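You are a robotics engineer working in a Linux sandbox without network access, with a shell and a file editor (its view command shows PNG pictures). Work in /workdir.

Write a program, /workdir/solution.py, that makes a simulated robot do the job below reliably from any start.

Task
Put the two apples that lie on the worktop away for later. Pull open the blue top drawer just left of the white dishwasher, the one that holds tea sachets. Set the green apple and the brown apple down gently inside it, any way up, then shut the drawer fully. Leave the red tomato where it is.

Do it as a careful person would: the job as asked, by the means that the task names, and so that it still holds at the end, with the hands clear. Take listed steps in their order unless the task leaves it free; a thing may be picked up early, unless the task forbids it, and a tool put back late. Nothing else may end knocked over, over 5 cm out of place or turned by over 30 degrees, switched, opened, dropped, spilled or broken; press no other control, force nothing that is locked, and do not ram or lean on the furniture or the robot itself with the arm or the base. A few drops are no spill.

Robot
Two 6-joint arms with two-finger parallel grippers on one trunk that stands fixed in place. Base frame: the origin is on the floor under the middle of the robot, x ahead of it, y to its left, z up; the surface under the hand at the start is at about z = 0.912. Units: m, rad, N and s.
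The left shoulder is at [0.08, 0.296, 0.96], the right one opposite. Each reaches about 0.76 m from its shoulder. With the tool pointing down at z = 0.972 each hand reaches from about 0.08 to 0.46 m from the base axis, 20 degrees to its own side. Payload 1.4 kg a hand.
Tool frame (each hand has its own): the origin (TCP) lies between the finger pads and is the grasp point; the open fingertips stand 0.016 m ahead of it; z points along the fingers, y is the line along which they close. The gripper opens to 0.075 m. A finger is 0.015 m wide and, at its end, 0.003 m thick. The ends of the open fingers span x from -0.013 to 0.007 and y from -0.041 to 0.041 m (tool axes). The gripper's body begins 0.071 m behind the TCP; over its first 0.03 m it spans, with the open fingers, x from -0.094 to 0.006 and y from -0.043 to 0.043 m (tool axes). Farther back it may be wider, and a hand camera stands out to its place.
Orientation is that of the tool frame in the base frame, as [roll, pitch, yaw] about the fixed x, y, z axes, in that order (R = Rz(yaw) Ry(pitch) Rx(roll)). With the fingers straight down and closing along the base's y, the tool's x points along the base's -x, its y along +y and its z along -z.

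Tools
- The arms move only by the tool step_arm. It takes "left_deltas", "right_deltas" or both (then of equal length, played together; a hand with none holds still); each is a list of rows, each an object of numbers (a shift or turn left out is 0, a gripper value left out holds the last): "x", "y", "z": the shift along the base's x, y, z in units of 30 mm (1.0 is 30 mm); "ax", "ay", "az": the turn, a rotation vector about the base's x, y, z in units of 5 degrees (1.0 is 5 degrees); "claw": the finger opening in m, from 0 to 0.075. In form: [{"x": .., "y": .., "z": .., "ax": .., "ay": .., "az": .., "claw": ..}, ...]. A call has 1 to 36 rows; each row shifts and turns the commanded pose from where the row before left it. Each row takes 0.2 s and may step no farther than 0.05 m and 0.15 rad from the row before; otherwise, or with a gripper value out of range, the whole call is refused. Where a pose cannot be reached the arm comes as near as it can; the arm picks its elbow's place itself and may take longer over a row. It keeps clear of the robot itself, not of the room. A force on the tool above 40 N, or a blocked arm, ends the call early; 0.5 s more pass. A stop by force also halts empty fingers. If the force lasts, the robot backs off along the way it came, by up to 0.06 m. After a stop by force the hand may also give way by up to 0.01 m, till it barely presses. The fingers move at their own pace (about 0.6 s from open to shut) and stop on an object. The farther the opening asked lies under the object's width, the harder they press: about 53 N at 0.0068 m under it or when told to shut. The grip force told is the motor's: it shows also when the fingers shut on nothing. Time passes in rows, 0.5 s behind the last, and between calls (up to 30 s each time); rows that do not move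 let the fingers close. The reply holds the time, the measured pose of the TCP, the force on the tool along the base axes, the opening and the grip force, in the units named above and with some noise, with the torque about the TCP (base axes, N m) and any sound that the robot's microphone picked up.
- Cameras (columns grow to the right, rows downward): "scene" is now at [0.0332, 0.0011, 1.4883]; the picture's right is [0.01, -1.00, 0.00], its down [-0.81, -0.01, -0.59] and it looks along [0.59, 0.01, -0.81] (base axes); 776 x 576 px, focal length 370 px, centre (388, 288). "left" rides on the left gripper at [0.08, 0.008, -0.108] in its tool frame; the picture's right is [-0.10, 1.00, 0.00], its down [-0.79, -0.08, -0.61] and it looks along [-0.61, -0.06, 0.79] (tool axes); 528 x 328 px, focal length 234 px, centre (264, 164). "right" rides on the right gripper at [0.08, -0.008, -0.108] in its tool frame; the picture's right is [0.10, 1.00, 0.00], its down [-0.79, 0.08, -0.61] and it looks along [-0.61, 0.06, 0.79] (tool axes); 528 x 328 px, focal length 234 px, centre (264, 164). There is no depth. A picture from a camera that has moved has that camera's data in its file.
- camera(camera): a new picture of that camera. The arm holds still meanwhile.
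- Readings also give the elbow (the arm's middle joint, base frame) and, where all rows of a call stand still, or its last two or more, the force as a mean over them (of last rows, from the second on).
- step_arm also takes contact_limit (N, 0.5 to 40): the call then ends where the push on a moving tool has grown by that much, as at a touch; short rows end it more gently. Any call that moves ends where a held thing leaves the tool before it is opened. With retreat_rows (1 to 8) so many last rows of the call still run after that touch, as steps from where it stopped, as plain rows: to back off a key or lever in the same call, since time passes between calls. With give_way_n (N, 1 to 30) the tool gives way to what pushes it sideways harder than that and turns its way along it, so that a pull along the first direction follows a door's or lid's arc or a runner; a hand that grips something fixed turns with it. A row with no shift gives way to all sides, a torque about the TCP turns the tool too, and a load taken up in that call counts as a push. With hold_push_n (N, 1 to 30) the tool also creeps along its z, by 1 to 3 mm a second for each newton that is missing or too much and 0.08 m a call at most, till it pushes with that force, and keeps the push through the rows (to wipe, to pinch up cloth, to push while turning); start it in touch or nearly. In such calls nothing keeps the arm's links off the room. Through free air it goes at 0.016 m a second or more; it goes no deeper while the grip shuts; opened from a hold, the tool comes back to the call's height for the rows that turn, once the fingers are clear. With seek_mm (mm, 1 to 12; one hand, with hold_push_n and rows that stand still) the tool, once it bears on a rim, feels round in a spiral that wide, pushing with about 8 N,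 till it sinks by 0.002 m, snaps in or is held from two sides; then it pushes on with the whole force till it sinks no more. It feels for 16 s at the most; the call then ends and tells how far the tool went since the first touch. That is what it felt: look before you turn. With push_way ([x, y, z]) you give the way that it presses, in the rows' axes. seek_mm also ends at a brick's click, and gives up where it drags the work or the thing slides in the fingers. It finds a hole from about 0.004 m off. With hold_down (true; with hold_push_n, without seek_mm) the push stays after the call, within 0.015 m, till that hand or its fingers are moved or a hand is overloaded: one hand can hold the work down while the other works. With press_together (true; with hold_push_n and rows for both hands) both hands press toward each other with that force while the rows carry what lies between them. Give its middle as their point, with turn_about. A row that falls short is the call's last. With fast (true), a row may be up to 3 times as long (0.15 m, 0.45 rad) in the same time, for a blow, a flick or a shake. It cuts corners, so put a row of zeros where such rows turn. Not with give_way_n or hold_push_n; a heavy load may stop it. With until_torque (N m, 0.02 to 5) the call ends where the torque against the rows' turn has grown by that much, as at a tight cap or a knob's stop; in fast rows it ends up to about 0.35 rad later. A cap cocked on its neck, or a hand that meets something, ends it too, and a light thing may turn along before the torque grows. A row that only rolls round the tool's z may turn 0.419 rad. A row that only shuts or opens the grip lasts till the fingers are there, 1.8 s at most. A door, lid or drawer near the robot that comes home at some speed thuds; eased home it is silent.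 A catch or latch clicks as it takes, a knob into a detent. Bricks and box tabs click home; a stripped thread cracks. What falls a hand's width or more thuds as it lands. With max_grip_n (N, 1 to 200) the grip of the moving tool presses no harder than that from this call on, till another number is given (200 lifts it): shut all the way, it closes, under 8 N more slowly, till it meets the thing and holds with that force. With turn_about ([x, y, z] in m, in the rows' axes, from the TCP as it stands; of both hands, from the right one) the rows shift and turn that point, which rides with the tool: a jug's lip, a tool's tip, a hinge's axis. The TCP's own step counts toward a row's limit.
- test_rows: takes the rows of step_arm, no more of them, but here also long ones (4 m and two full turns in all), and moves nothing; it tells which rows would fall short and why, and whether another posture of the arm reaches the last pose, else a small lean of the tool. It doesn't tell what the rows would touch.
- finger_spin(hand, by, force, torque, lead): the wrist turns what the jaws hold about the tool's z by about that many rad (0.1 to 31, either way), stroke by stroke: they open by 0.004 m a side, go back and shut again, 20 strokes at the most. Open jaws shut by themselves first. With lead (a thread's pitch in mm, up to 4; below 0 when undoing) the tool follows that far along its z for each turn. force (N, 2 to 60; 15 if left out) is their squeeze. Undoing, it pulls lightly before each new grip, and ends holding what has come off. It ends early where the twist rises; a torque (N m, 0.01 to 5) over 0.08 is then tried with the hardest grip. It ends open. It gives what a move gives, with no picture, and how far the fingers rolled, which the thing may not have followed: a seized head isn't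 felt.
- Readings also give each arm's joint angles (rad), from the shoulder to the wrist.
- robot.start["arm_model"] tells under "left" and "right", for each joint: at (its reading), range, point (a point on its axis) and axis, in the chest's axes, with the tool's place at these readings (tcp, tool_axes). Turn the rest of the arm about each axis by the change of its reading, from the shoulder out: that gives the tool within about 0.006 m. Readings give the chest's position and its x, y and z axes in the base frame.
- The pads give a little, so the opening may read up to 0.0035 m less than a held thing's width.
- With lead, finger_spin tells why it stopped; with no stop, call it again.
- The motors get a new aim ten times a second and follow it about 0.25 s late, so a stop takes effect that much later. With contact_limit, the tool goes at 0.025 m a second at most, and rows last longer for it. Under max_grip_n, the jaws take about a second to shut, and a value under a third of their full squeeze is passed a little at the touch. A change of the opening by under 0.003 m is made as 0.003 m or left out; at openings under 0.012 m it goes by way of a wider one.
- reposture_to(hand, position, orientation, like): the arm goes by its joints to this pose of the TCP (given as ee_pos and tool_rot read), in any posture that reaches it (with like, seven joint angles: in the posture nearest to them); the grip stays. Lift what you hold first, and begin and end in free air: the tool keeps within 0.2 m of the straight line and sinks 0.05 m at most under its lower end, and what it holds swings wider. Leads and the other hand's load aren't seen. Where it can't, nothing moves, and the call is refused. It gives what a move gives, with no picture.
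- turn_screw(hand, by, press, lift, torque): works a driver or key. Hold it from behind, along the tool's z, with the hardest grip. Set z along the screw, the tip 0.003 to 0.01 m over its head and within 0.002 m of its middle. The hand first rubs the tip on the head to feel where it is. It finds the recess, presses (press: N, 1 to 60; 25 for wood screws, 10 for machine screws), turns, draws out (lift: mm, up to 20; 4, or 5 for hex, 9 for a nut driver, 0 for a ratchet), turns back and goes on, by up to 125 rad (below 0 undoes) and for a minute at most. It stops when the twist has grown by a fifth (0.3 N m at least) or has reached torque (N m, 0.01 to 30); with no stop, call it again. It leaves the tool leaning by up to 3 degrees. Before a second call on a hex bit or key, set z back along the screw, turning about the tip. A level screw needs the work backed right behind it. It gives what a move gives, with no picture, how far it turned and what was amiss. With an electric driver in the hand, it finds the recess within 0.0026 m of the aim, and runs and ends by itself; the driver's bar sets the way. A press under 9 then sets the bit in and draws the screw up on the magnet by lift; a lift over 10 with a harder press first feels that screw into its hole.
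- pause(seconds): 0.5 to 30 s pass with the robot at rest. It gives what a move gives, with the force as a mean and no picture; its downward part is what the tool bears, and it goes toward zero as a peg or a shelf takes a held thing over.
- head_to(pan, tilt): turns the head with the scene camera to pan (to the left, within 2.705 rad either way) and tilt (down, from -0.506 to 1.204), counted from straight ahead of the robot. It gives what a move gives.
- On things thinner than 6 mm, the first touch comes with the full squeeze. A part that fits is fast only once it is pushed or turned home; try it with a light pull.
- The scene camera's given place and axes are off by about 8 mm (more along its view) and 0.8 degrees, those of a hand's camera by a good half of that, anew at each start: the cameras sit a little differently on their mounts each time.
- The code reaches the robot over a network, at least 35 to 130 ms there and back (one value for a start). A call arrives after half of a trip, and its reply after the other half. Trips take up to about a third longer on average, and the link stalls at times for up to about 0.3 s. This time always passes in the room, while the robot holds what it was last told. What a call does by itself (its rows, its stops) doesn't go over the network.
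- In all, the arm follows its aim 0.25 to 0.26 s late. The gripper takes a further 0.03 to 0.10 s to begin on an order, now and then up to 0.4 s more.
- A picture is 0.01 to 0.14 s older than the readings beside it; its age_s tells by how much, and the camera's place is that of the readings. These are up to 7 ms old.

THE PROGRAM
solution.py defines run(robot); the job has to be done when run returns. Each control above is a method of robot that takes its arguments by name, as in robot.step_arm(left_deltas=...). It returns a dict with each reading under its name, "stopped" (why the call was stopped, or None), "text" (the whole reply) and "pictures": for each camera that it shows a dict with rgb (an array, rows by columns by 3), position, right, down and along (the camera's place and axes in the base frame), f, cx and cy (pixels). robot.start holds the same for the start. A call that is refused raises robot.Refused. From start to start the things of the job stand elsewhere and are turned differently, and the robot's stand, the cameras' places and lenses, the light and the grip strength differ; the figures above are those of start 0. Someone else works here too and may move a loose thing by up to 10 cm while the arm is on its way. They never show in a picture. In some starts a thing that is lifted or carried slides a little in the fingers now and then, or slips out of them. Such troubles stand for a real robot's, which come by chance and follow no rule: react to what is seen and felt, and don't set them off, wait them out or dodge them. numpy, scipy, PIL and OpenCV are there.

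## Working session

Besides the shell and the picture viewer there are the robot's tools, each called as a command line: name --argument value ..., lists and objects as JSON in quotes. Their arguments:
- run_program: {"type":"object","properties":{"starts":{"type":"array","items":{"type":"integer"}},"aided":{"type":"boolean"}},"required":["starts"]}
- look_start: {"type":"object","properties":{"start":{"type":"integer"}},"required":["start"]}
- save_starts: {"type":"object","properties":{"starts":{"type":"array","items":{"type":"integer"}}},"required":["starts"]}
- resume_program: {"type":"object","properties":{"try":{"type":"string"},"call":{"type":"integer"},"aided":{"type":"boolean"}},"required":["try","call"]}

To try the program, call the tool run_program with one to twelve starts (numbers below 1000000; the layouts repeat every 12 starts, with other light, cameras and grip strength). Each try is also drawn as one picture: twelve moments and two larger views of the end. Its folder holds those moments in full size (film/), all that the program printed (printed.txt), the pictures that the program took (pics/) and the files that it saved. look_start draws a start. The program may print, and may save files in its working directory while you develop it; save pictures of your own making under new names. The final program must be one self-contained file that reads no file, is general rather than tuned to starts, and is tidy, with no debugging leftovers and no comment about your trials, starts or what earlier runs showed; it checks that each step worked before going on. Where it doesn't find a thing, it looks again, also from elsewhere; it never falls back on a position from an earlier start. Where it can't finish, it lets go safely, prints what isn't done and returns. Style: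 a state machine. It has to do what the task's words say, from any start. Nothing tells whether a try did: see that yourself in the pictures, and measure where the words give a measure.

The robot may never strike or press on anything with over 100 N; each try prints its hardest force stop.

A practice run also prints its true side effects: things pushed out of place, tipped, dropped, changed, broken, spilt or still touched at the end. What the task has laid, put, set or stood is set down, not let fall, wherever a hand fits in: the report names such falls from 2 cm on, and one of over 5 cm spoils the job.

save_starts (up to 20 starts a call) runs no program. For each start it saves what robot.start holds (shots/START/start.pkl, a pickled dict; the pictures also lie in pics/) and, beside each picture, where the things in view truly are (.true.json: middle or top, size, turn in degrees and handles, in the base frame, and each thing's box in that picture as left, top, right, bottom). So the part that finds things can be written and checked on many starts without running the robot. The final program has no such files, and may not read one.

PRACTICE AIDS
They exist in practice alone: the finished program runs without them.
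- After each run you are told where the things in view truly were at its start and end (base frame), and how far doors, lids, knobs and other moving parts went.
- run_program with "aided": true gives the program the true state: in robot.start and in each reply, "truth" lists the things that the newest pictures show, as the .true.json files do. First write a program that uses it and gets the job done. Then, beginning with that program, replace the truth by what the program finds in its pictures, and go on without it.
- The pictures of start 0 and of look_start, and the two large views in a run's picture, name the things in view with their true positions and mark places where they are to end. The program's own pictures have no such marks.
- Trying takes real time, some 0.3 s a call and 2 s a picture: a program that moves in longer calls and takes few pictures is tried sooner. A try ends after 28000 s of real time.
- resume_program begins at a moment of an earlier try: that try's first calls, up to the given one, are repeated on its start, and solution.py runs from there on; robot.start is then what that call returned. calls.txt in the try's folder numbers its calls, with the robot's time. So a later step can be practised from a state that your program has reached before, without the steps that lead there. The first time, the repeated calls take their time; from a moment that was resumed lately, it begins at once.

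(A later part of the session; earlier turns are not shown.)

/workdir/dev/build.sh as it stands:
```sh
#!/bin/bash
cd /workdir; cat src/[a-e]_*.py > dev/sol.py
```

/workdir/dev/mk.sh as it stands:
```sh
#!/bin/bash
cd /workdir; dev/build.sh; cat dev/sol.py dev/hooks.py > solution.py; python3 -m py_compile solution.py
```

run_program --starts '[1200,1201,1202,1203,1204,1205,1206,1207,1208,1209,1210,1211]' --aided false

```text
start 1200: the program ran to its end; ended at 198 s after 136 calls; force stops 1, the hardest at 40 N; side effects: none; picture: runs/027_start1200/film.png
truly, at the start (base frame, m): toaster drawer middle [0.811, -0.109, 0.771], slid to 0.0 (shut 0.0, open 0.34); greening apple middle [0.568, -0.22, 0.94], turned -19.0 degrees; russet apple middle [0.509, -0.315, 0.94], turned 74.0 degrees; dishwasher start button middle [0.229, -0.413, 0.806], slid to -0.0 (shut 0.0, open 0.002); dishwasher cancel button middle [0.275, -0.367, 0.806], slid to -0.0 (shut 0.0, open 0.002); dishwasher quick button middle [0.332, -0.31, 0.806], slid to -0.0 (shut 0.0, open 0.002); dishwasher normal button middle [0.36, -0.282, 0.806], slid to -0.0 (shut 0.0, open 0.002); dishwasher heavy button middle [0.388, -0.254, 0.806], slid to -0.0 (shut 0.0, open 0.002); plum tomato middle [0.626, -0.43, 0.932], turned -134.0 degrees
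truly, at the end (base frame, m): toaster drawer middle [0.811, -0.109, 0.771], slid to 0.0001 (shut 0.0, open 0.34); dishwasher start button middle [0.229, -0.413, 0.806], slid to -0.0 (shut 0.0, open 0.002); dishwasher heavy button middle [0.388, -0.254, 0.806], slid to -0.0 (shut 0.0, open 0.002); dishwasher cancel button middle [0.275, -0.367, 0.806], slid to -0.0 (shut 0.0, open 0.002)
truly, parts that move: toaster drawer slides from 0 (shut) to 340 (open) mm: 0 at the start, 0 to 276.2 on the way, 0.1 at the end; dishwasher start button slides from 0 (shut) to 2 (open) mm: -0 at the start, -0 to -0 on the way, -0 at the end; dishwasher cancel button slides from 0 (shut) to 2 (open) mm: -0 at the start, -0 to -0 on the way, -0 at the end; dishwasher quick button slides from 0 (shut) to 2 (open) mm: -0 at the start, -0 to -0 on the way, -0 at the end; dishwasher normal button slides from 0 (shut) to 2 (open) mm: -0 at the start, -0 to -0 on the way, -0 at the end; dishwasher heavy button slides from 0 (shut) to 2 (open) mm: -0 at the start, -0 to -0 on the way, -0 at the end; disposer switch turns from -24 (shut) to 24 (open) degrees: -24 at the start, -24 to -24 on the way, -24 at the end; small pull-out board slides from 0 (shut) to 300 (open) mm: 0 at the start, 0 to 0 on the way, 0 at the end
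take_handle: the fingers did not get round the handle: stopped in row 6 (left hand): the force on the tool passed its limit at 40 N (the readings are from after the stop); the commanded pose is now the measured one
done: both apples are in the shut drawer

start 1201: the program ran to its end; ended at 196 s after 127 calls; force stops 0; side effects: none; picture: runs/027_start1201/film.png
truly, at the start (base frame, m): toaster drawer middle [0.776, -0.145, 0.771], slid to 0.0 (shut 0.0, open 0.34); greening apple middle [0.457, -0.482, 0.94], turned -49.0 degrees; russet apple middle [0.294, -0.554, 0.94], turned 50.0 degrees; dishwasher cancel button middle [0.24, -0.402, 0.806], slid to -0.0 (shut 0.0, open 0.002); dishwasher start button middle [0.194, -0.448, 0.806], slid to -0.0 (shut 0.0, open 0.002); dishwasher quick button middle [0.296, -0.346, 0.806], slid to -0.0 (shut 0.0, open 0.002); plum tomato middle [0.408, -0.648, 0.932], turned -134.0 degrees; dishwasher normal button middle [0.325, -0.317, 0.806], slid to -0.0 (shut 0.0, open 0.002); dishwasher heavy button middle [0.353, -0.289, 0.806], slid to -0.0 (shut 0.0, open 0.002); disposer switch middle [0.038, -0.626, 0.791], turned to -24.0 degrees (shut -24.0, open 24.0)
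truly, at the end (base frame, m): toaster drawer middle [0.776, -0.145, 0.771], slid to -0.0 (shut 0.0, open 0.34); dishwasher cancel button middle [0.24, -0.402, 0.806], slid to -0.0 (shut 0.0, open 0.002)
truly, parts that move: toaster drawer slides from 0 (shut) to 340 (open) mm: 0 at the start, 0 to 277.2 on the way, -0 at the end; dishwasher cancel button slides from 0 (shut) to 2 (open) mm: -0 at the start, -0 to -0 on the way, -0 at the end; dishwasher start button slides from 0 (shut) to 2 (open) mm: -0 at the start, -0 to -0 on the way, -0 at the end; dishwasher quick button slides from 0 (shut) to 2 (open) mm: -0 at the start, -0 to -0 on the way, -0 at the end; dishwasher normal button slides from 0 (shut) to 2 (open) mm: -0 at the start, -0 to -0 on the way, -0 at the end; dishwasher heavy button slides from 0 (shut) to 2 (open) mm: -0 at the start, -0 to -0 on the way, -0 at the end; disposer switch turns from -24 (shut) to 24 (open) degrees: -24 at the start, -24 to -24 on the way, -24 at the end; small pull-out board slides from 0 (shut) to 300 (open) mm: 0 at the start, 0 to 0 on the way, 0 at the end
done: both apples are in the shut drawer

start 1202: the program ran to its end; ended at 281 s after 191 calls; force stops 1, the hardest at 40 N; side effects: none; picture: runs/027_start1202/film.png
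truly, at the start (base frame, m): toaster drawer middle [0.882, -0.109, 0.771], slid to 0.0 (shut 0.0, open 0.34); greening apple middle [0.622, -0.177, 0.94], turned 105.0 degrees; russet apple middle [0.573, -0.319, 0.94], turned 90.0 degrees; dishwasher cancel button middle [0.346, -0.367, 0.806], slid to -0.0 (shut 0.0, open 0.002); dishwasher quick button middle [0.402, -0.31, 0.806], slid to -0.0 (shut 0.0, open 0.002); dishwasher start button middle [0.3, -0.413, 0.806], slid to -0.0 (shut 0.0, open 0.002); dishwasher normal button middle [0.431, -0.282, 0.806], slid to -0.0 (shut 0.0, open 0.002); dishwasher heavy button middle [0.459, -0.254, 0.806], slid to -0.0 (shut 0.0, open 0.002); dishwasher door middle [0.425, -0.326, 0.508], turned to 0.0 degrees (shut 0.0, open 88.0); plum tomato middle [0.677, -0.45, 0.932], turned -134.0 degrees; pull-out pantry middle [0.591, 0.597, 0.806], slid to 0.0 (shut 0.0, open 0.5)
truly, at the end (base frame, m): toaster drawer middle [0.882, -0.109, 0.771], slid to 0.0003 (shut 0.0, open 0.34); greening apple middle [0.932, -0.051, 0.782], turned 123.0 degrees; russet apple middle [0.803, -0.034, 0.779], turned 98.0 degrees; dishwasher start button middle [0.3, -0.413, 0.806], slid to -0.0 (shut 0.0, open 0.002); dishwasher cancel button middle [0.346, -0.367, 0.806], slid to -0.0 (shut 0.0, open 0.002); plum tomato middle [0.677, -0.45, 0.932], turned -134.0 degrees; dishwasher heavy button middle [0.459, -0.254, 0.806], slid to -0.0 (shut 0.0, open 0.002); tea sachet middle [0.752, -0.081, 0.749], turned -132.0 degrees; dishwasher normal button middle [0.431, -0.282, 0.806], slid to -0.0 (shut 0.0, open 0.002); tea sachet middle [0.803, -0.03, 0.749], turned -135.0 degrees; dishwasher quick button middle [0.402, -0.31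, 0.806], slid to -0.0 (shut 0.0, open 0.002)
truly, parts that move: toaster drawer slides from 0 (shut) to 340 (open) mm: 0 at the start, 0 to 277.6 on the way, 0.3 at the end; dishwasher cancel button slides from 0 (shut) to 2 (open) mm: -0 at the start, -0 to -0 on the way, -0 at the end; dishwasher quick button slides from 0 (shut) to 2 (open) mm: -0 at the start, -0 to -0 on the way, -0 at the end; dishwasher start button slides from 0 (shut) to 2 (open) mm: -0 at the start, -0 to -0 on the way, -0 at the end; dishwasher normal button slides from 0 (shut) to 2 (open) mm: -0 at the start, -0 to -0 on the way, -0 at the end; dishwasher heavy button slides from 0 (shut) to 2 (open) mm: -0 at the start, -0 to -0 on the way, -0 at the end; dishwasher door turns from 0 (shut) to 88 (open) degrees: 0 at the start, 0 to 0 on the way, 0 at the end; pull-out pantry slides from 0 (shut) to 500 (open) mm: 0 at the start, 0 to 0 on the way, 0 at the end
take_handle: the fingers did not get round the handle: stopped in row 6 (left hand): the force on the tool passed its limit at 40 N (the readings are from after the stop); the commanded pose is now the measured one
done: both apples are in the shut drawer

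start 1203: the program ran to its end; ended at 186 s after 123 calls; force stops 0; side effects: none; picture: runs/027_start1203/film.png
truly, at the start (base frame, m): toaster drawer middle [0.776, -0.145, 0.771], slid to 0.0 (shut 0.0, open 0.34); greening apple middle [0.441, -0.28, 0.94], turned -117.0 degrees; russet apple middle [0.429, -0.411, 0.94], turned 81.0 degrees; dishwasher start button middle [0.194, -0.448, 0.806], slid to -0.0 (shut 0.0, open 0.002); dishwasher cancel button middle [0.24, -0.402, 0.806], slid to -0.0 (shut 0.0, open 0.002); dishwasher quick button middle [0.296, -0.346, 0.806], slid to -0.0 (shut 0.0, open 0.002); dishwasher normal button middle [0.325, -0.317, 0.806], slid to -0.0 (shut 0.0, open 0.002); dishwasher heavy button middle [0.353, -0.289, 0.806], slid to -0.0 (shut 0.0, open 0.002); disposer switch middle [0.038, -0.626, 0.791], turned to -24.0 degrees (shut -24.0, open 24.0); plum tomato middle [0.577, -0.55, 0.932], turned -134.0 degrees
truly, at the end (base frame, m): toaster drawer middle [0.776, -0.145, 0.771], slid to -0.0 (shut 0.0, open 0.34)
truly, parts that move: toaster drawer slides from 0 (shut) to 340 (open) mm: 0 at the start, 0 to 280 on the way, -0 at the end; dishwasher start button slides from 0 (shut) to 2 (open) mm: -0 at the start, -0 to -0 on the way, -0 at the end; dishwasher cancel button slides from 0 (shut) to 2 (open) mm: -0 at the start, -0 to -0 on the way, -0 at the end; dishwasher quick button slides from 0 (shut) to 2 (open) mm: -0 at the start, -0 to -0 on the way, -0 at the end; dishwasher normal button slides from 0 (shut) to 2 (open) mm: -0 at the start, -0 to -0 on the way, -0 at the end; dishwasher heavy button slides from 0 (shut) to 2 (open) mm: -0 at the start, -0 to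 -0 on the way, -0 at the end; disposer switch turns from -24 (shut) to 24 (open) degrees: -24 at the start, -24 to -24 on the way, -24 at the end; small pull-out board slides from 0 (shut) to 300 (open) mm: 0 at the start, 0 to 0 on the way, 0 at the end
done: both apples are in the shut drawer

start 1204: the program ran to its end; ended at 210 s after 140 calls; force stops 0; side effects: none; picture: runs/027_start1204/film.png
truly, at the start (base frame, m): toaster drawer middle [0.811, -0.109, 0.771], slid to 0.0 (shut 0.0, open 0.34); greening apple middle [0.421, -0.318, 0.94], turned 143.0 degrees; russet apple middle [0.297, -0.461, 0.94], turned 59.0 degrees; dishwasher start button middle [0.229, -0.413, 0.806], slid to -0.0 (shut 0.0, open 0.002); dishwasher cancel button middle [0.275, -0.367, 0.806], slid to -0.0 (shut 0.0, open 0.002); plum tomato middle [0.473, -0.583, 0.932], turned -134.0 degrees; dishwasher quick button middle [0.332, -0.31, 0.806], slid to -0.0 (shut 0.0, open 0.002); dishwasher normal button middle [0.36, -0.282, 0.806], slid to -0.0 (shut 0.0, open 0.002); dishwasher heavy button middle [0.388, -0.254, 0.806], slid to -0.0 (shut 0.0, open 0.002)
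truly, at the end (base frame, m): toaster drawer middle [0.811, -0.109, 0.771], slid to 0.0001 (shut 0.0, open 0.34); greening apple middle [0.87, -0.113, 0.781], turned 129.0 degrees; plum tomato middle [0.473, -0.583, 0.932], turned -134.0 degrees; dishwasher start button middle [0.229, -0.413, 0.806], slid to -0.0 (shut 0.0, open 0.002); dishwasher heavy button middle [0.388, -0.254, 0.806], slid to -0.0 (shut 0.0, open 0.002); dishwasher cancel button middle [0.275, -0.367, 0.806], slid to -0.0 (shut 0.0, open 0.002)
truly, parts that move: toaster drawer slides from 0 (shut) to 340 (open) mm: 0 at the start, 0 to 277.1 on the way, 0.1 at the end; dishwasher start button slides from 0 (shut) to 2 (open) mm: -0 at the start, -0 to -0 on the way, -0 at the end; dishwasher cancel button slides from 0 (shut) to 2 (open) mm: -0 at the start, -0 to -0 on the way, -0 at the end; dishwasher quick button slides from 0 (shut) to 2 (open) mm: -0 at the start, -0 to -0 on the way, -0 at the end; dishwasher normal button slides from 0 (shut) to 2 (open) mm: -0 at the start, -0 to -0 on the way, -0 at the end; dishwasher heavy button slides from 0 (shut) to 2 (open) mm: -0 at the start, -0 to -0 on the way, -0 at the end; small pull-out board slides from 0 (shut) to 300 (open) mm: 0 at the start, 0 to 0 on the way, 0 at the end; microwave start key slides from 0 (shut) to 2 (open) mm: -0 at the start, -0 to -0 on the way, -0 at the end
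done: both apples are in the shut drawer

start 1205: the program ran to its end; ended at 234 s after 185 calls; force stops 0; side effects: none; picture: runs/027_start1205/film.png
truly, at the start (base frame, m): toaster drawer middle [0.601, 0.496, 0.771], slid to 0.0 (shut 0.0, open 0.34); greening apple middle [0.503, 0.087, 0.94], turned 172.0 degrees; russet apple middle [0.571, -0.092, 0.94], turned -89.0 degrees; dishwasher start button middle [0.404, -0.13, 0.806], slid to -0.0 (shut 0.0, open 0.002); dishwasher cancel button middle [0.404, -0.065, 0.806], slid to -0.0 (shut 0.0, open 0.002); dishwasher quick button middle [0.404, 0.015, 0.806], slid to -0.0 (shut 0.0, open 0.002); pull-out pantry middle [-0.105, 0.79, 0.806], slid to 0.0 (shut 0.0, open 0.5); dishwasher normal button middle [0.404, 0.055, 0.806], slid to -0.0 (shut 0.0, open 0.002); dishwasher heavy button middle [0.404, 0.095, 0.806], slid to -0.0 (shut 0.0, open 0.002); microwave door middle [0.556, 0.753, 1.054], turned to 0.0 degrees (shut 0.0, open 95.0)
truly, at the end (base frame, m): toaster drawer middle [0.601, 0.496, 0.771], slid to 0.0 (shut 0.0, open 0.34); greening apple middle [0.534, 0.55, 0.779], turned -55.0 degrees; russet apple middle [0.551, 0.458, 0.78], turned -7.0 degrees; microwave door middle [0.556, 0.753, 1.054], turned to 0.0 degrees (shut 0.0, open 95.0); microwave four key middle [0.65, 0.584, 1.03], slid to -0.0 (shut 0.0, open 0.002); microwave one key middle [0.65, 0.584, 1.053], slid to -0.0 (shut 0.0, open 0.002); microwave seven key middle [0.65, 0.584, 1.008], slid to -0.0 (shut 0.0, open 0.002); microwave drink key middle [0.65, 0.584, 1.075], slid to -0.0 (shut 0.0, open 0.002); microwave popcorn key middle [0.65, 0.584, 1.098], slid to -0.0 (shut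 0.0, open 0.002); microwave stop key middle [0.65, 0.584, 0.963], slid to -0.0 (shut 0.0, open 0.002); microwave five key middle [0.662, 0.566, 1.03], slid to -0.0 (shut 0.0, open 0.002); microwave two key middle [0.662, 0.566, 1.053], slid to -0.0 (shut 0.0, open 0.002); microwave eight key middle [0.662, 0.566, 1.008], slid to -0.0 (shut 0.0, open 0.002); microwave soup key middle [0.662, 0.566, 1.075], slid to -0.0 (shut 0.0, open 0.002); microwave zero key middle [0.662, 0.566, 0.985], slid to -0.0 (shut 0.0, open 0.002); microwave potato key middle [0.662, 0.566, 1.098], slid to -0.0 (shut 0.0, open 0.002)
truly, parts that move: toaster drawer slides from 0 (shut) to 340 (open) mm: 0 at the start, 0 to 231.1 on the way, 0 at the end; dishwasher start button slides from 0 (shut) to 2 (open) mm: -0 at the start, -0 to -0 on the way, -0 at the end; dishwasher cancel button slides from 0 (shut) to 2 (open) mm: -0 at the start, -0 to -0 on the way, -0 at the end; dishwasher quick button slides from 0 (shut) to 2 (open) mm: -0 at the start, -0 to -0 on the way, -0 at the end; pull-out pantry slides from 0 (shut) to 500 (open) mm: 0 at the start, 0 to 0 on the way, 0 at the end; dishwasher normal button slides from 0 (shut) to 2 (open) mm: -0 at the start, -0 to -0 on the way, -0 at the end; dishwasher heavy button slides from 0 (shut) to 2 (open) mm: -0 at the start, -0 to -0 on the way, -0 at the end; microwave door turns from 0 (shut) to 95 (open) degrees: 0 at the start, 0 to 0 on the way, 0 at the end
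done: both apples are in the shut drawer

start 1206: the program ran to its end; ended at 195 s after 130 calls; force stops 0; side effects: none; picture: runs/027_start1206/film.png
truly, at the start (base frame, m): toaster drawer middle [0.847, -0.145, 0.771], slid to 0.0 (shut 0.0, open 0.34); greening apple middle [0.404, -0.402, 0.94], turned 61.0 degrees; dishwasher quick button middle [0.367, -0.346, 0.806], slid to -0.0 (shut 0.0, open 0.002); dishwasher normal button middle [0.395, -0.317, 0.806], slid to -0.0 (shut 0.0, open 0.002); dishwasher cancel button middle [0.31, -0.402, 0.806], slid to -0.0 (shut 0.0, open 0.002); dishwasher heavy button middle [0.424, -0.289, 0.806], slid to -0.0 (shut 0.0, open 0.002); dishwasher start button middle [0.264, -0.448, 0.806], slid to -0.0 (shut 0.0, open 0.002); pull-out pantry middle [0.555, 0.562, 0.806], slid to -0.0 (shut 0.0, open 0.5); dishwasher door middle [0.39, -0.362, 0.508], turned to 0.0 degrees (shut 0.0, open 88.0); disposer switch middle [0.109, -0.626, 0.791], turned to -24.0 degrees (shut -24.0, open 24.0); plum tomato middle [0.472, -0.655, 0.932], turned -134.0 degrees
truly, at the end (base frame, m): toaster drawer middle [0.847, -0.144, 0.771], slid to 0.0001 (shut 0.0, open 0.34); plum tomato middle [0.472, -0.655, 0.932], turned -134.0 degrees; dishwasher heavy button middle [0.424, -0.289, 0.806], slid to -0.0 (shut 0.0, open 0.002); dishwasher normal button middle [0.395, -0.317, 0.806], slid to -0.0 (shut 0.0, open 0.002); dishwasher start button middle [0.264, -0.448, 0.806], slid to -0.0 (shut 0.0, open 0.002); dishwasher cancel button middle [0.31, -0.402, 0.806], slid to -0.0 (shut 0.0, open 0.002); dishwasher quick button middle [0.367, -0.346, 0.806], slid to -0.0 (shut 0.0, open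 0.002)
truly, parts that move: toaster drawer slides from 0 (shut) to 340 (open) mm: 0 at the start, 0 to 283 on the way, 0.1 at the end; dishwasher quick button slides from 0 (shut) to 2 (open) mm: -0 at the start, -0 to -0 on the way, -0 at the end; dishwasher normal button slides from 0 (shut) to 2 (open) mm: -0 at the start, -0 to -0 on the way, -0 at the end; dishwasher cancel button slides from 0 (shut) to 2 (open) mm: -0 at the start, -0 to -0 on the way, -0 at the end; dishwasher heavy button slides from 0 (shut) to 2 (open) mm: -0 at the start, -0 to -0 on the way, -0 at the end; dishwasher start button slides from 0 (shut) to 2 (open) mm: -0 at the start, -0 to -0 on the way, -0 at the end; pull-out pantry slides from 0 (shut) to 500 (open) mm: -0 at the start, -0 to -0 on the way, -0 at the end; dishwasher door turns from 0 (shut) to 88 (open) degrees: 0 at the start, 0 to 0 on the way, 0 at the end
pick: the green apple has been moved
done: both apples are in the shut drawer

start 1207: the program ran to its end; ended at 181 s after 128 calls; force stops 0; side effects: none; picture: runs/027_start1207/film.png
truly, at the start (base frame, m): toaster drawer middle [0.811, -0.109, 0.771], slid to 0.0 (shut 0.0, open 0.34); greening apple middle [0.589, -0.235, 0.94], turned 106.0 degrees; russet apple middle [0.414, -0.491, 0.94], turned -72.0 degrees; dishwasher start button middle [0.229, -0.413, 0.806], slid to -0.0 (shut 0.0, open 0.002); dishwasher cancel button middle [0.275, -0.367, 0.806], slid to -0.0 (shut 0.0, open 0.002); dishwasher quick button middle [0.332, -0.31, 0.806], slid to -0.0 (shut 0.0, open 0.002); dishwasher normal button middle [0.36, -0.282, 0.806], slid to -0.0 (shut 0.0, open 0.002); dishwasher heavy button middle [0.388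, -0.254, 0.806], slid to -0.0 (shut 0.0, open 0.002); plum tomato middle [0.619, -0.521, 0.932], turned -134.0 degrees
truly, at the end (base frame, m): toaster drawer middle [0.811, -0.109, 0.771], slid to 0.0002 (shut 0.0, open 0.34); dishwasher heavy button middle [0.388, -0.254, 0.806], slid to -0.0 (shut 0.0, open 0.002); dishwasher start button middle [0.229, -0.413, 0.806], slid to -0.0 (shut 0.0, open 0.002); dishwasher cancel button middle [0.275, -0.367, 0.806], slid to -0.0 (shut 0.0, open 0.002); dishwasher normal button middle [0.36, -0.282, 0.806], slid to -0.0 (shut 0.0, open 0.002)
truly, parts that move: toaster drawer slides from 0 (shut) to 340 (open) mm: 0 at the start, 0 to 277.4 on the way, 0.2 at the end; dishwasher start button slides from 0 (shut) to 2 (open) mm: -0 at the start, -0 to -0 on the way, -0 at the end; dishwasher cancel button slides from 0 (shut) to 2 (open) mm: -0 at the start, -0 to -0 on the way, -0 at the end; dishwasher quick button slides from 0 (shut) to 2 (open) mm: -0 at the start, -0 to -0 on the way, -0 at the end; dishwasher normal button slides from 0 (shut) to 2 (open) mm: -0 at the start, -0 to -0 on the way, -0 at the end; dishwasher heavy button slides from 0 (shut) to 2 (open) mm: -0 at the start, -0 to -0 on the way, -0 at the end; small pull-out board slides from 0 (shut) to 300 (open) mm: 0 at the start, 0 to 0 on the way, 0 at the end; microwave seven key slides from 0 (shut) to 2 (open) mm: -0 at the start, -0 to -0 on the way, -0 at the end
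done: both apples are in the shut drawer

start 1208: the program ran to its end; ended at 214 s after 151 calls; force stops 0; side effects: none; picture: runs/027_start1208/film.png
truly, at the start (base frame, m): toaster drawer middle [0.811, -0.109, 0.771], slid to 0.0 (shut 0.0, open 0.34); greening apple middle [0.573, -0.354, 0.94], turned 96.0 degrees; russet apple middle [0.28, -0.498, 0.94], turned 48.0 degrees; dishwasher start button middle [0.229, -0.413, 0.806], slid to -0.0 (shut 0.0, open 0.002); dishwasher cancel button middle [0.275, -0.367, 0.806], slid to -0.0 (shut 0.0, open 0.002); plum tomato middle [0.474, -0.582, 0.932], turned -134.0 degrees; dishwasher quick button middle [0.332, -0.31, 0.806], slid to -0.0 (shut 0.0, open 0.002); dishwasher normal button middle [0.36, -0.282, 0.806], slid to -0.0 (shut 0.0, open 0.002); dishwasher heavy button middle [0.388, -0.254, 0.806], slid to -0.0 (shut 0.0, open 0.002)
truly, at the end (base frame, m): toaster drawer middle [0.811, -0.109, 0.771], slid to 0.0 (shut 0.0, open 0.34); plum tomato middle [0.474, -0.582, 0.932], turned -134.0 degrees; dishwasher start button middle [0.229, -0.413, 0.806], slid to -0.0 (shut 0.0, open 0.002); dishwasher heavy button middle [0.388, -0.254, 0.806], slid to -0.0 (shut 0.0, open 0.002); dishwasher cancel button middle [0.275, -0.367, 0.806], slid to -0.0 (shut 0.0, open 0.002); dishwasher normal button middle [0.36, -0.282, 0.806], slid to -0.0 (shut 0.0, open 0.002)
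truly, parts that move: toaster drawer slides from 0 (shut) to 340 (open) mm: 0 at the start, 0 to 281.7 on the way, 0 at the end; dishwasher start button slides from 0 (shut) to 2 (open) mm: -0 at the start, -0 to -0 on the way, -0 at the end; dishwasher cancel button slides from 0 (shut) to 2 (open) mm: -0 at the start, -0 to -0 on the way, -0 at the end; dishwasher quick button slides from 0 (shut) to 2 (open) mm: -0 at the start, -0 to -0 on the way, -0 at the end; dishwasher normal button slides from 0 (shut) to 2 (open) mm: -0 at the start, -0 to -0 on the way, -0 at the end; dishwasher heavy button slides from 0 (shut) to 2 (open) mm: -0 at the start, -0 to -0 on the way, -0 at the end; disposer switch turns from -24 (shut) to 24 (open) degrees: -24 at the start, -24 to -24 on the way, -24 at the end; small pull-out board slides from 0 (shut) to 300 (open) mm: 0 at the start, 0 to 0 on the way, 0 at the end
carry: the right arm was stopped: stopped in row 8 (right hand): the held thing left the tool; the commanded pose is now the measured one
done: both apples are in the shut drawer

start 1209: the program ran to its end; ended at 212 s after 138 calls; force stops 1, the hardest at 41 N; side effects: none; picture: runs/027_start1209/film.png
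truly, at the start (base frame, m): toaster drawer middle [0.811, -0.109, 0.771], slid to 0.0 (shut 0.0, open 0.34); greening apple middle [0.603, -0.23, 0.94], turned 130.0 degrees; russet apple middle [0.406, -0.439, 0.94], turned 7.0 degrees; dishwasher start button middle [0.229, -0.413, 0.806], slid to -0.0 (shut 0.0, open 0.002); dishwasher cancel button middle [0.275, -0.367, 0.806], slid to -0.0 (shut 0.0, open 0.002); dishwasher quick button middle [0.332, -0.31, 0.806], slid to -0.0 (shut 0.0, open 0.002); dishwasher normal button middle [0.36, -0.282, 0.806], slid to -0.0 (shut 0.0, open 0.002); dishwasher heavy button middle [0.388, -0.254, 0.806], slid to -0.0 (shut 0.0, open 0.002); plum tomato middle [0.61, -0.512, 0.932], turned -134.0 degrees
truly, at the end (base frame, m): toaster drawer middle [0.811, -0.109, 0.771], slid to 0.0001 (shut 0.0, open 0.34); dishwasher start button middle [0.229, -0.413, 0.806], slid to -0.0 (shut 0.0, open 0.002); dishwasher cancel button middle [0.275, -0.367, 0.806], slid to -0.0 (shut 0.0, open 0.002); dishwasher heavy button middle [0.388, -0.254, 0.806], slid to -0.0 (shut 0.0, open 0.002); dishwasher quick button middle [0.332, -0.31, 0.806], slid to -0.0 (shut 0.0, open 0.002); dishwasher normal button middle [0.36, -0.282, 0.806], slid to -0.0 (shut 0.0, open 0.002)
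truly, parts that move: toaster drawer slides from 0 (shut) to 340 (open) mm: 0 at the start, 0 to 276.2 on the way, 0.1 at the end; dishwasher start button slides from 0 (shut) to 2 (open) mm: -0 at the start, -0 to -0 on the way, -0 at the end; dishwasher cancel button slides from 0 (shut) to 2 (open) mm: -0 at the start, -0 to -0 on the way, -0 at the end; dishwasher quick button slides from 0 (shut) to 2 (open) mm: -0 at the start, -0 to -0 on the way, -0 at the end; dishwasher normal button slides from 0 (shut) to 2 (open) mm: -0 at the start, -0 to -0 on the way, -0 at the end; dishwasher heavy button slides from 0 (shut) to 2 (open) mm: -0 at the start, -0 to -0 on the way, -0 at the end; disposer switch turns from -24 (shut) to 24 (open) degrees: -24 at the start, -24 to -24 on the way, -24 at the end; small pull-out board slides from 0 (shut) to 300 (open) mm: 0 at the start, 0 to 0 on the way, 0 at the end
pick: the green apple has been moved
done: both apples are in the shut drawer

start 1210: the program ran to its end; ended at 185 s after 141 calls; force stops 0; side effects: none; picture: runs/027_start1210/film.png
truly, at the start (base frame, m): toaster drawer middle [0.601, 0.496, 0.771], slid to 0.0 (shut 0.0, open 0.34); greening apple middle [0.495, 0.224, 0.94], turned 105.0 degrees; russet apple middle [0.602, 0.026, 0.94], turned 14.0 degrees; disposer switch middle [0.42, -0.366, 0.791], turned to -24.0 degrees (shut -24.0, open 24.0); dishwasher start button middle [0.404, -0.13, 0.806], slid to -0.0 (shut 0.0, open 0.002); dishwasher cancel button middle [0.404, -0.065, 0.806], slid to -0.0 (shut 0.0, open 0.002); dishwasher quick button middle [0.404, 0.015, 0.806], slid to -0.0 (shut 0.0, open 0.002); pull-out pantry middle [-0.105,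 0.79, 0.806], slid to 0.0 (shut 0.0, open 0.5); dishwasher normal button middle [0.404, 0.055, 0.806], slid to -0.0 (shut 0.0, open 0.002); dishwasher heavy button middle [0.404, 0.095, 0.806], slid to -0.0 (shut 0.0, open 0.002); microwave door middle [0.556, 0.753, 1.054], turned to 0.0 degrees (shut 0.0, open 95.0)
truly, at the end (base frame, m): toaster drawer middle [0.601, 0.496, 0.771], slid to -0.0 (shut 0.0, open 0.34); greening apple middle [0.558, 0.554, 0.779], turned -139.0 degrees; russet apple middle [0.556, 0.452, 0.779], turned 115.0 degrees; microwave door middle [0.556, 0.753, 1.054], turned to 0.0 degrees (shut 0.0, open 95.0); disposer switch middle [0.42, -0.366, 0.791], turned to -24.0 degrees (shut -24.0, open 24.0); dishwasher start button middle [0.404, -0.13, 0.806], slid to -0.0 (shut 0.0, open 0.002); tea sachet middle [0.487, 0.569, 0.749], turned -89.0 degrees; dishwasher cancel button middle [0.404, -0.065, 0.806], slid to -0.0 (shut 0.0, open 0.002); microwave four key middle [0.65, 0.584, 1.03], slid to -0.0 (shut 0.0, open 0.002); microwave seven key middle [0.65, 0.584, 1.008], slid to -0.0 (shut 0.0, open 0.002); microwave one key middle [0.65, 0.584, 1.053], slid to -0.0 (shut 0.0, open 0.002); microwave drink key middle [0.65, 0.584, 1.075], slid to -0.0 (shut 0.0, open 0.002); microwave stop key middle [0.65, 0.584, 0.963], slid to -0.0 (shut 0.0, open 0.002); microwave popcorn key middle [0.65, 0.584, 1.098], slid to -0.0 (shut 0.0, open 0.002); microwave five key middle [0.662, 0.566, 1.03], slid to -0.0 (shut 0.0, open 0.002); microwave eight key middle [0.662, 0.566, 1.008], slid to -0.0 (shut 0.0, open 0.002)
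truly, parts that move: toaster drawer slides from 0 (shut) to 340 (open) mm: 0 at the start, 0 to 231.1 on the way, -0 at the end; disposer switch turns from -24 (shut) to 24 (open) degrees: -24 at the start, -24 to -24 on the way, -24 at the end; dishwasher start button slides from 0 (shut) to 2 (open) mm: -0 at the start, -0 to -0 on the way, -0 at the end; dishwasher cancel button slides from 0 (shut) to 2 (open) mm: -0 at the start, -0 to -0 on the way, -0 at the end; dishwasher quick button slides from 0 (shut) to 2 (open) mm: -0 at the start, -0 to -0 on the way, -0 at the end; pull-out pantry slides from 0 (shut) to 500 (open) mm: 0 at the start, 0 to 0 on the way, 0 at the end; dishwasher normal button slides from 0 (shut) to 2 (open) mm: -0 at the start, -0 to -0 on the way, -0 at the end; dishwasher heavy button slides from 0 (shut) to 2 (open) mm: -0 at the start, -0 to -0 on the way, -0 at the end
done: both apples are in the shut drawer

start 1211: the program ran to its end; ended at 175 s after 120 calls; force stops 0; side effects: none; picture: runs/027_start1211/film.png
truly, at the start (base frame, m): toaster drawer middle [0.811, -0.109, 0.771], slid to 0.0 (shut 0.0, open 0.34); greening apple middle [0.668, -0.339, 0.94], turned 9.0 degrees; russet apple middle [0.535, -0.446, 0.94], turned 45.0 degrees; dishwasher start button middle [0.229, -0.413, 0.806], slid to -0.0 (shut 0.0, open 0.002); dishwasher cancel button middle [0.275, -0.367, 0.806], slid to -0.0 (shut 0.0, open 0.002); dishwasher quick button middle [0.332, -0.31, 0.806], slid to -0.0 (shut 0.0, open 0.002); dishwasher normal button middle [0.36, -0.282, 0.806], slid to -0.0 (shut 0.0, open 0.002); disposer switch middle [0.074, -0.591, 0.791], turned to -24.0 degrees (shut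 -24.0, open 24.0); dishwasher heavy button middle [0.388, -0.254, 0.806], slid to -0.0 (shut 0.0, open 0.002); plum tomato middle [0.599, -0.501, 0.932], turned -134.0 degrees
truly, at the end (base frame, m): toaster drawer middle [0.811, -0.109, 0.771], slid to 0.0001 (shut 0.0, open 0.34); dishwasher heavy button middle [0.388, -0.254, 0.806], slid to -0.0 (shut 0.0, open 0.002)
truly, parts that move: toaster drawer slides from 0 (shut) to 340 (open) mm: 0 at the start, 0 to 278 on the way, 0.1 at the end; dishwasher start button slides from 0 (shut) to 2 (open) mm: -0 at the start, -0 to -0 on the way, -0 at the end; dishwasher cancel button slides from 0 (shut) to 2 (open) mm: -0 at the start, -0 to -0 on the way, -0 at the end; dishwasher quick button slides from 0 (shut) to 2 (open) mm: -0 at the start, -0 to -0 on the way, -0 at the end; dishwasher normal button slides from 0 (shut) to 2 (open) mm: -0 at the start, -0 to -0 on the way, -0 at the end; disposer switch turns from -24 (shut) to 24 (open) degrees: -24 at the start, -24 to -24 on the way, -24 at the end; dishwasher heavy button slides from 0 (shut) to 2 (open) mm: -0 at the start, -0 to -0 on the way, -0 at the end; small pull-out board slides from 0 (shut) to 300 (open) mm: 0 at the start, 0 to 0 on the way, 0 at the end
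done: both apples are in the shut drawer
```

```bash
cd /workdir && cat > dev/chk.py <<'EOF'
import sys,glob,cv2,numpy as np
runs=sorted(glob.glob(f'/workdir/runs/{sys.argv[1]}_*'));tiles=[]
for r in runs:
    p=sorted(glob.glob(r+'/pics/*_scene.png'))
    row=[]
    for f in p[-2:]:
        im=cv2.imread(f);im=(255*(im/255.)**0.75).astype('u1');im=cv2.resize(im[110:500,20:640],(400,252),interpolation=cv2.INTER_AREA)
        cv2.putText(im,r.split('start')[1]+' '+f.split('/')[-1][:3],(4,16),0,0.55,(0,255,255),2);row.append(im)
    tiles.append(np.hstack(row))
while len(tiles)%2: tiles.append(0*tiles[0])
cv2.imwrite('/workdir/dev/chk.png',np.vstack([np.hstack(tiles[i:i+2]) for i in range(0,len(tiles),2)]))
EOF
python3 dev/chk.py 027; grep -n -i "stop" runs/027_start1209/calls.txt | cut -c1-250 | head; head -5 runs/027_start1209/calls.txt | cut -c1-250
```

```text
1 2.4 s head_to
2 2.5 s camera
3 4.1 s head_to
4 4.2 s camera
5 5.8 s head_to
```

View /workdir/dev/chk.png

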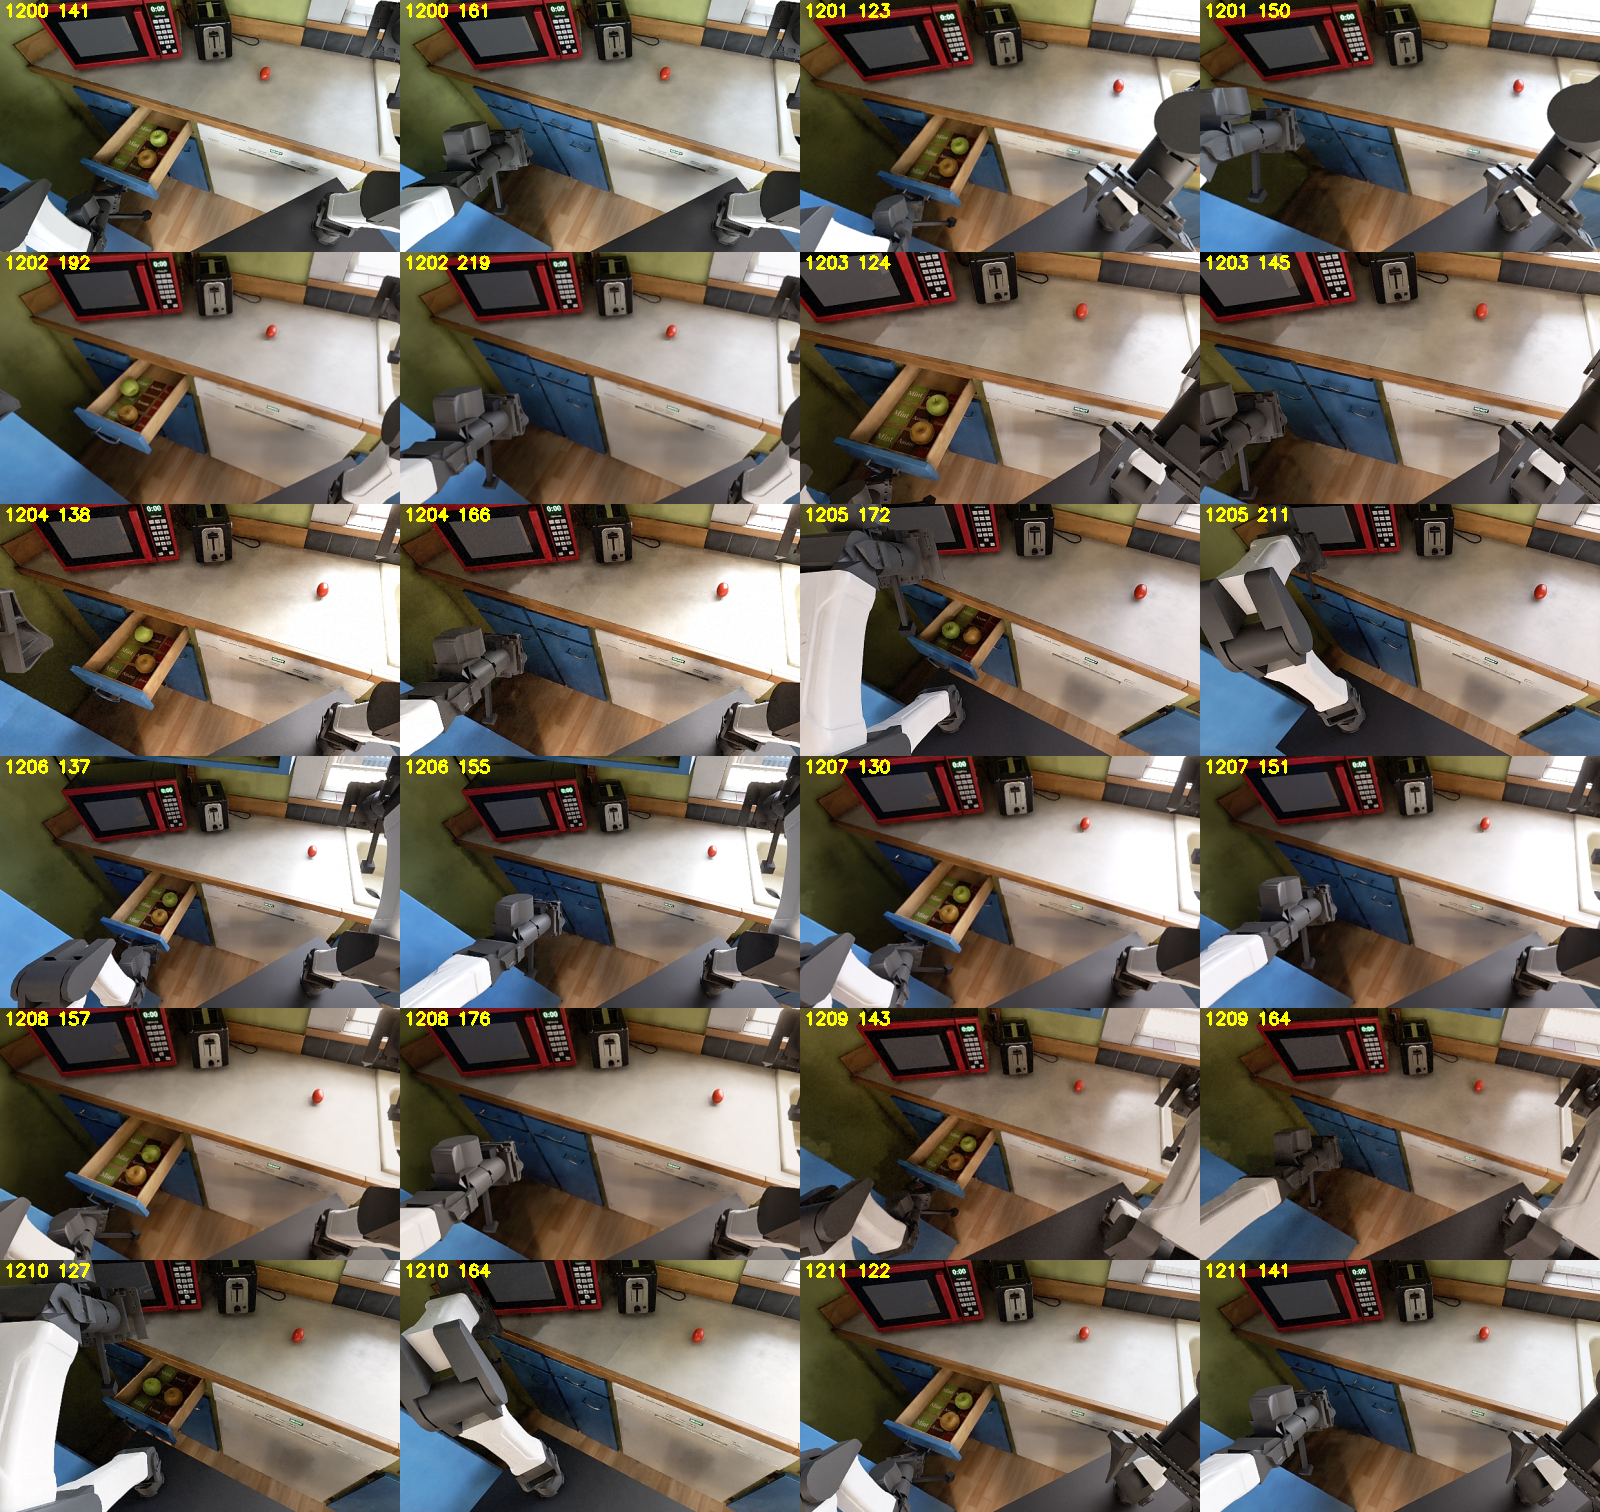

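```bash
cd /workdir && dev/mk.sh && echo ok
```

```text
ok
```

run_program --starts '[1200,1202,1209]' --aided true

```text
start 1200: the program ran to its end; ended at 205 s after 144 calls; force stops 0; side effects: none; picture: runs/028_start1200/film.png
truly, at the start (base frame, m): toaster drawer middle [0.811, -0.109, 0.771], slid to 0.0 (shut 0.0, open 0.34); greening apple middle [0.568, -0.22, 0.94], turned -19.0 degrees; russet apple middle [0.509, -0.315, 0.94], turned 74.0 degrees; dishwasher start button middle [0.229, -0.413, 0.806], slid to -0.0 (shut 0.0, open 0.002); dishwasher cancel button middle [0.275, -0.367, 0.806], slid to -0.0 (shut 0.0, open 0.002); dishwasher quick button middle [0.332, -0.31, 0.806], slid to -0.0 (shut 0.0, open 0.002); dishwasher normal button middle [0.36, -0.282, 0.806], slid to -0.0 (shut 0.0, open 0.002); dishwasher heavy button middle [0.388, -0.254, 0.806], slid to -0.0 (shut 0.0, open 0.002); plum tomato middle [0.626, -0.43, 0.932], turned -134.0 degrees
truly, at the end (base frame, m): toaster drawer middle [0.811, -0.109, 0.771], slid to 0.0001 (shut 0.0, open 0.34); dishwasher start button middle [0.229, -0.413, 0.806], slid to -0.0 (shut 0.0, open 0.002); dishwasher cancel button middle [0.275, -0.367, 0.806], slid to -0.0 (shut 0.0, open 0.002); disposer switch middle [0.074, -0.591, 0.791], turned to -24.0 degrees (shut -24.0, open 24.0); dishwasher quick button middle [0.332, -0.31, 0.806], slid to -0.0 (shut 0.0, open 0.002); dishwasher heavy button middle [0.388, -0.254, 0.806], slid to -0.0 (shut 0.0, open 0.002); dishwasher normal button middle [0.36, -0.282, 0.806], slid to -0.0 (shut 0.0, open 0.002)
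truly, parts that move: toaster drawer slides from 0 (shut) to 340 (open) mm: 0 at the start, 0 to 277 on the way, 0.1 at the end; dishwasher start button slides from 0 (shut) to 2 (open) mm: -0 at the start, -0 to -0 on the way, -0 at the end; dishwasher cancel button slides from 0 (shut) to 2 (open) mm: -0 at the start, -0 to -0 on the way, -0 at the end; dishwasher quick button slides from 0 (shut) to 2 (open) mm: -0 at the start, -0 to -0 on the way, -0 at the end; dishwasher normal button slides from 0 (shut) to 2 (open) mm: -0 at the start, -0 to -0 on the way, -0 at the end; dishwasher heavy button slides from 0 (shut) to 2 (open) mm: -0 at the start, -0 to -0 on the way, -0 at the end; disposer switch turns from -24 (shut) to 24 (open) degrees: -24 at the start, -24 to -24 on the way, -24 at the end; small pull-out board slides from 0 (shut) to 300 (open) mm: 0 at the start, 0 to 0 on the way, 0 at the end
pick: the green apple is not where it was
done: both apples are in the shut drawer

start 1202: the program ran to its end; ended at 278 s after 189 calls; force stops 1, the hardest at 40 N; side effects: none; picture: runs/028_start1202/film.png
truly, at the start (base frame, m): toaster drawer middle [0.882, -0.109, 0.771], slid to 0.0 (shut 0.0, open 0.34); greening apple middle [0.622, -0.177, 0.94], turned 105.0 degrees; russet apple middle [0.573, -0.319, 0.94], turned 90.0 degrees; dishwasher cancel button middle [0.346, -0.367, 0.806], slid to -0.0 (shut 0.0, open 0.002); dishwasher quick button middle [0.402, -0.31, 0.806], slid to -0.0 (shut 0.0, open 0.002); dishwasher start button middle [0.3, -0.413, 0.806], slid to -0.0 (shut 0.0, open 0.002); dishwasher normal button middle [0.431, -0.282, 0.806], slid to -0.0 (shut 0.0, open 0.002); dishwasher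 heavy button middle [0.459, -0.254, 0.806], slid to -0.0 (shut 0.0, open 0.002); dishwasher door middle [0.425, -0.326, 0.508], turned to 0.0 degrees (shut 0.0, open 88.0); plum tomato middle [0.677, -0.45, 0.932], turned -134.0 degrees; pull-out pantry middle [0.591, 0.597, 0.806], slid to 0.0 (shut 0.0, open 0.5)
truly, at the end (base frame, m): toaster drawer middle [0.882, -0.109, 0.771], slid to 0.0002 (shut 0.0, open 0.34); greening apple middle [0.934, -0.051, 0.782], turned 123.0 degrees; russet apple middle [0.798, -0.045, 0.781], turned 74.0 degrees; dishwasher start button middle [0.3, -0.413, 0.806], slid to -0.0 (shut 0.0, open 0.002); dishwasher cancel button middle [0.346, -0.367, 0.806], slid to -0.0 (shut 0.0, open 0.002); plum tomato middle [0.677, -0.45, 0.932], turned -134.0 degrees; dishwasher heavy button middle [0.459, -0.254, 0.806], slid to -0.0 (shut 0.0, open 0.002); tea sachet middle [0.752, -0.081, 0.749], turned -132.0 degrees; dishwasher normal button middle [0.431, -0.282, 0.806], slid to -0.0 (shut 0.0, open 0.002); tea sachet middle [0.804, -0.03, 0.749], turned -135.0 degrees; dishwasher quick button middle [0.402, -0.31, 0.806], slid to -0.0 (shut 0.0, open 0.002)
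truly, parts that move: toaster drawer slides from 0 (shut) to 340 (open) mm: 0 at the start, 0 to 276.2 on the way, 0.2 at the end; dishwasher cancel button slides from 0 (shut) to 2 (open) mm: -0 at the start, -0 to -0 on the way, -0 at the end; dishwasher quick button slides from 0 (shut) to 2 (open) mm: -0 at the start, -0 to -0 on the way, -0 at the end; dishwasher start button slides from 0 (shut) to 2 (open) mm: -0 at the start, -0 to -0 on the way, -0 at the end; dishwasher normal button slides from 0 (shut) to 2 (open) mm: -0 at the start, -0 to -0 on the way, -0 at the end; dishwasher heavy button slides from 0 (shut) to 2 (open) mm: -0 at the start, -0 to -0 on the way, -0 at the end; dishwasher door turns from 0 (shut) to 88 (open) degrees: 0 at the start, 0 to 0 on the way, 0 at the end; pull-out pantry slides from 0 (shut) to 500 (open) mm: 0 at the start, 0 to 0 on the way, 0 at the end
take_handle: the fingers did not get round the handle: stopped in row 6 (left hand): the force on the tool passed its limit at 40 N (the readings are from after the stop); the commanded pose is now the measured one
done: both apples are in the shut drawer

start 1209: the program ran to its end; ended at 195 s after 129 calls; force stops 0; side effects: none; picture: runs/028_start1209/film.png
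truly, at the start (base frame, m): toaster drawer middle [0.811, -0.109, 0.771], slid to 0.0 (shut 0.0, open 0.34); greening apple middle [0.603, -0.23, 0.94], turned 130.0 degrees; russet apple middle [0.406, -0.439, 0.94], turned 7.0 degrees; dishwasher start button middle [0.229, -0.413, 0.806], slid to -0.0 (shut 0.0, open 0.002); dishwasher cancel button middle [0.275, -0.367, 0.806], slid to -0.0 (shut 0.0, open 0.002); dishwasher quick button middle [0.332, -0.31, 0.806], slid to -0.0 (shut 0.0, open 0.002); dishwasher normal button middle [0.36, -0.282, 0.806], slid to -0.0 (shut 0.0, open 0.002); dishwasher heavy button middle [0.388, -0.254, 0.806], slid to -0.0 (shut 0.0, open 0.002); plum tomato middle [0.61, -0.512, 0.932], turned -134.0 degrees
truly, at the end (base frame, m): toaster drawer middle [0.811, -0.109, 0.771], slid to 0.0001 (shut 0.0, open 0.34); dishwasher start button middle [0.229, -0.413, 0.806], slid to -0.0 (shut 0.0, open 0.002); dishwasher cancel button middle [0.275, -0.367, 0.806], slid to -0.0 (shut 0.0, open 0.002); dishwasher heavy button middle [0.388, -0.254, 0.806], slid to -0.0 (shut 0.0, open 0.002); dishwasher quick button middle [0.332, -0.31, 0.806], slid to -0.0 (shut 0.0, open 0.002); dishwasher normal button middle [0.36, -0.282, 0.806], slid to -0.0 (shut 0.0, open 0.002)
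truly, parts that move: toaster drawer slides from 0 (shut) to 340 (open) mm: 0 at the start, 0 to 279.7 on the way, 0.1 at the end; dishwasher start button slides from 0 (shut) to 2 (open) mm: -0 at the start, -0 to -0 on the way, -0 at the end; dishwasher cancel button slides from 0 (shut) to 2 (open) mm: -0 at the start, -0 to -0 on the way, -0 at the end; dishwasher quick button slides from 0 (shut) to 2 (open) mm: -0 at the start, -0 to -0 on the way, -0 at the end; dishwasher normal button slides from 0 (shut) to 2 (open) mm: -0 at the start, -0 to -0 on the way, -0 at the end; dishwasher heavy button slides from 0 (shut) to 2 (open) mm: -0 at the start, -0 to -0 on the way, -0 at the end; disposer switch turns from -24 (shut) to 24 (open) degrees: -24 at the start, -24 to -24 on the way, -24 at the end; small pull-out board slides from 0 (shut) to 300 (open) mm: 0 at the start, 0 to 0 on the way, 0 at the end
done: both apples are in the shut drawer
```

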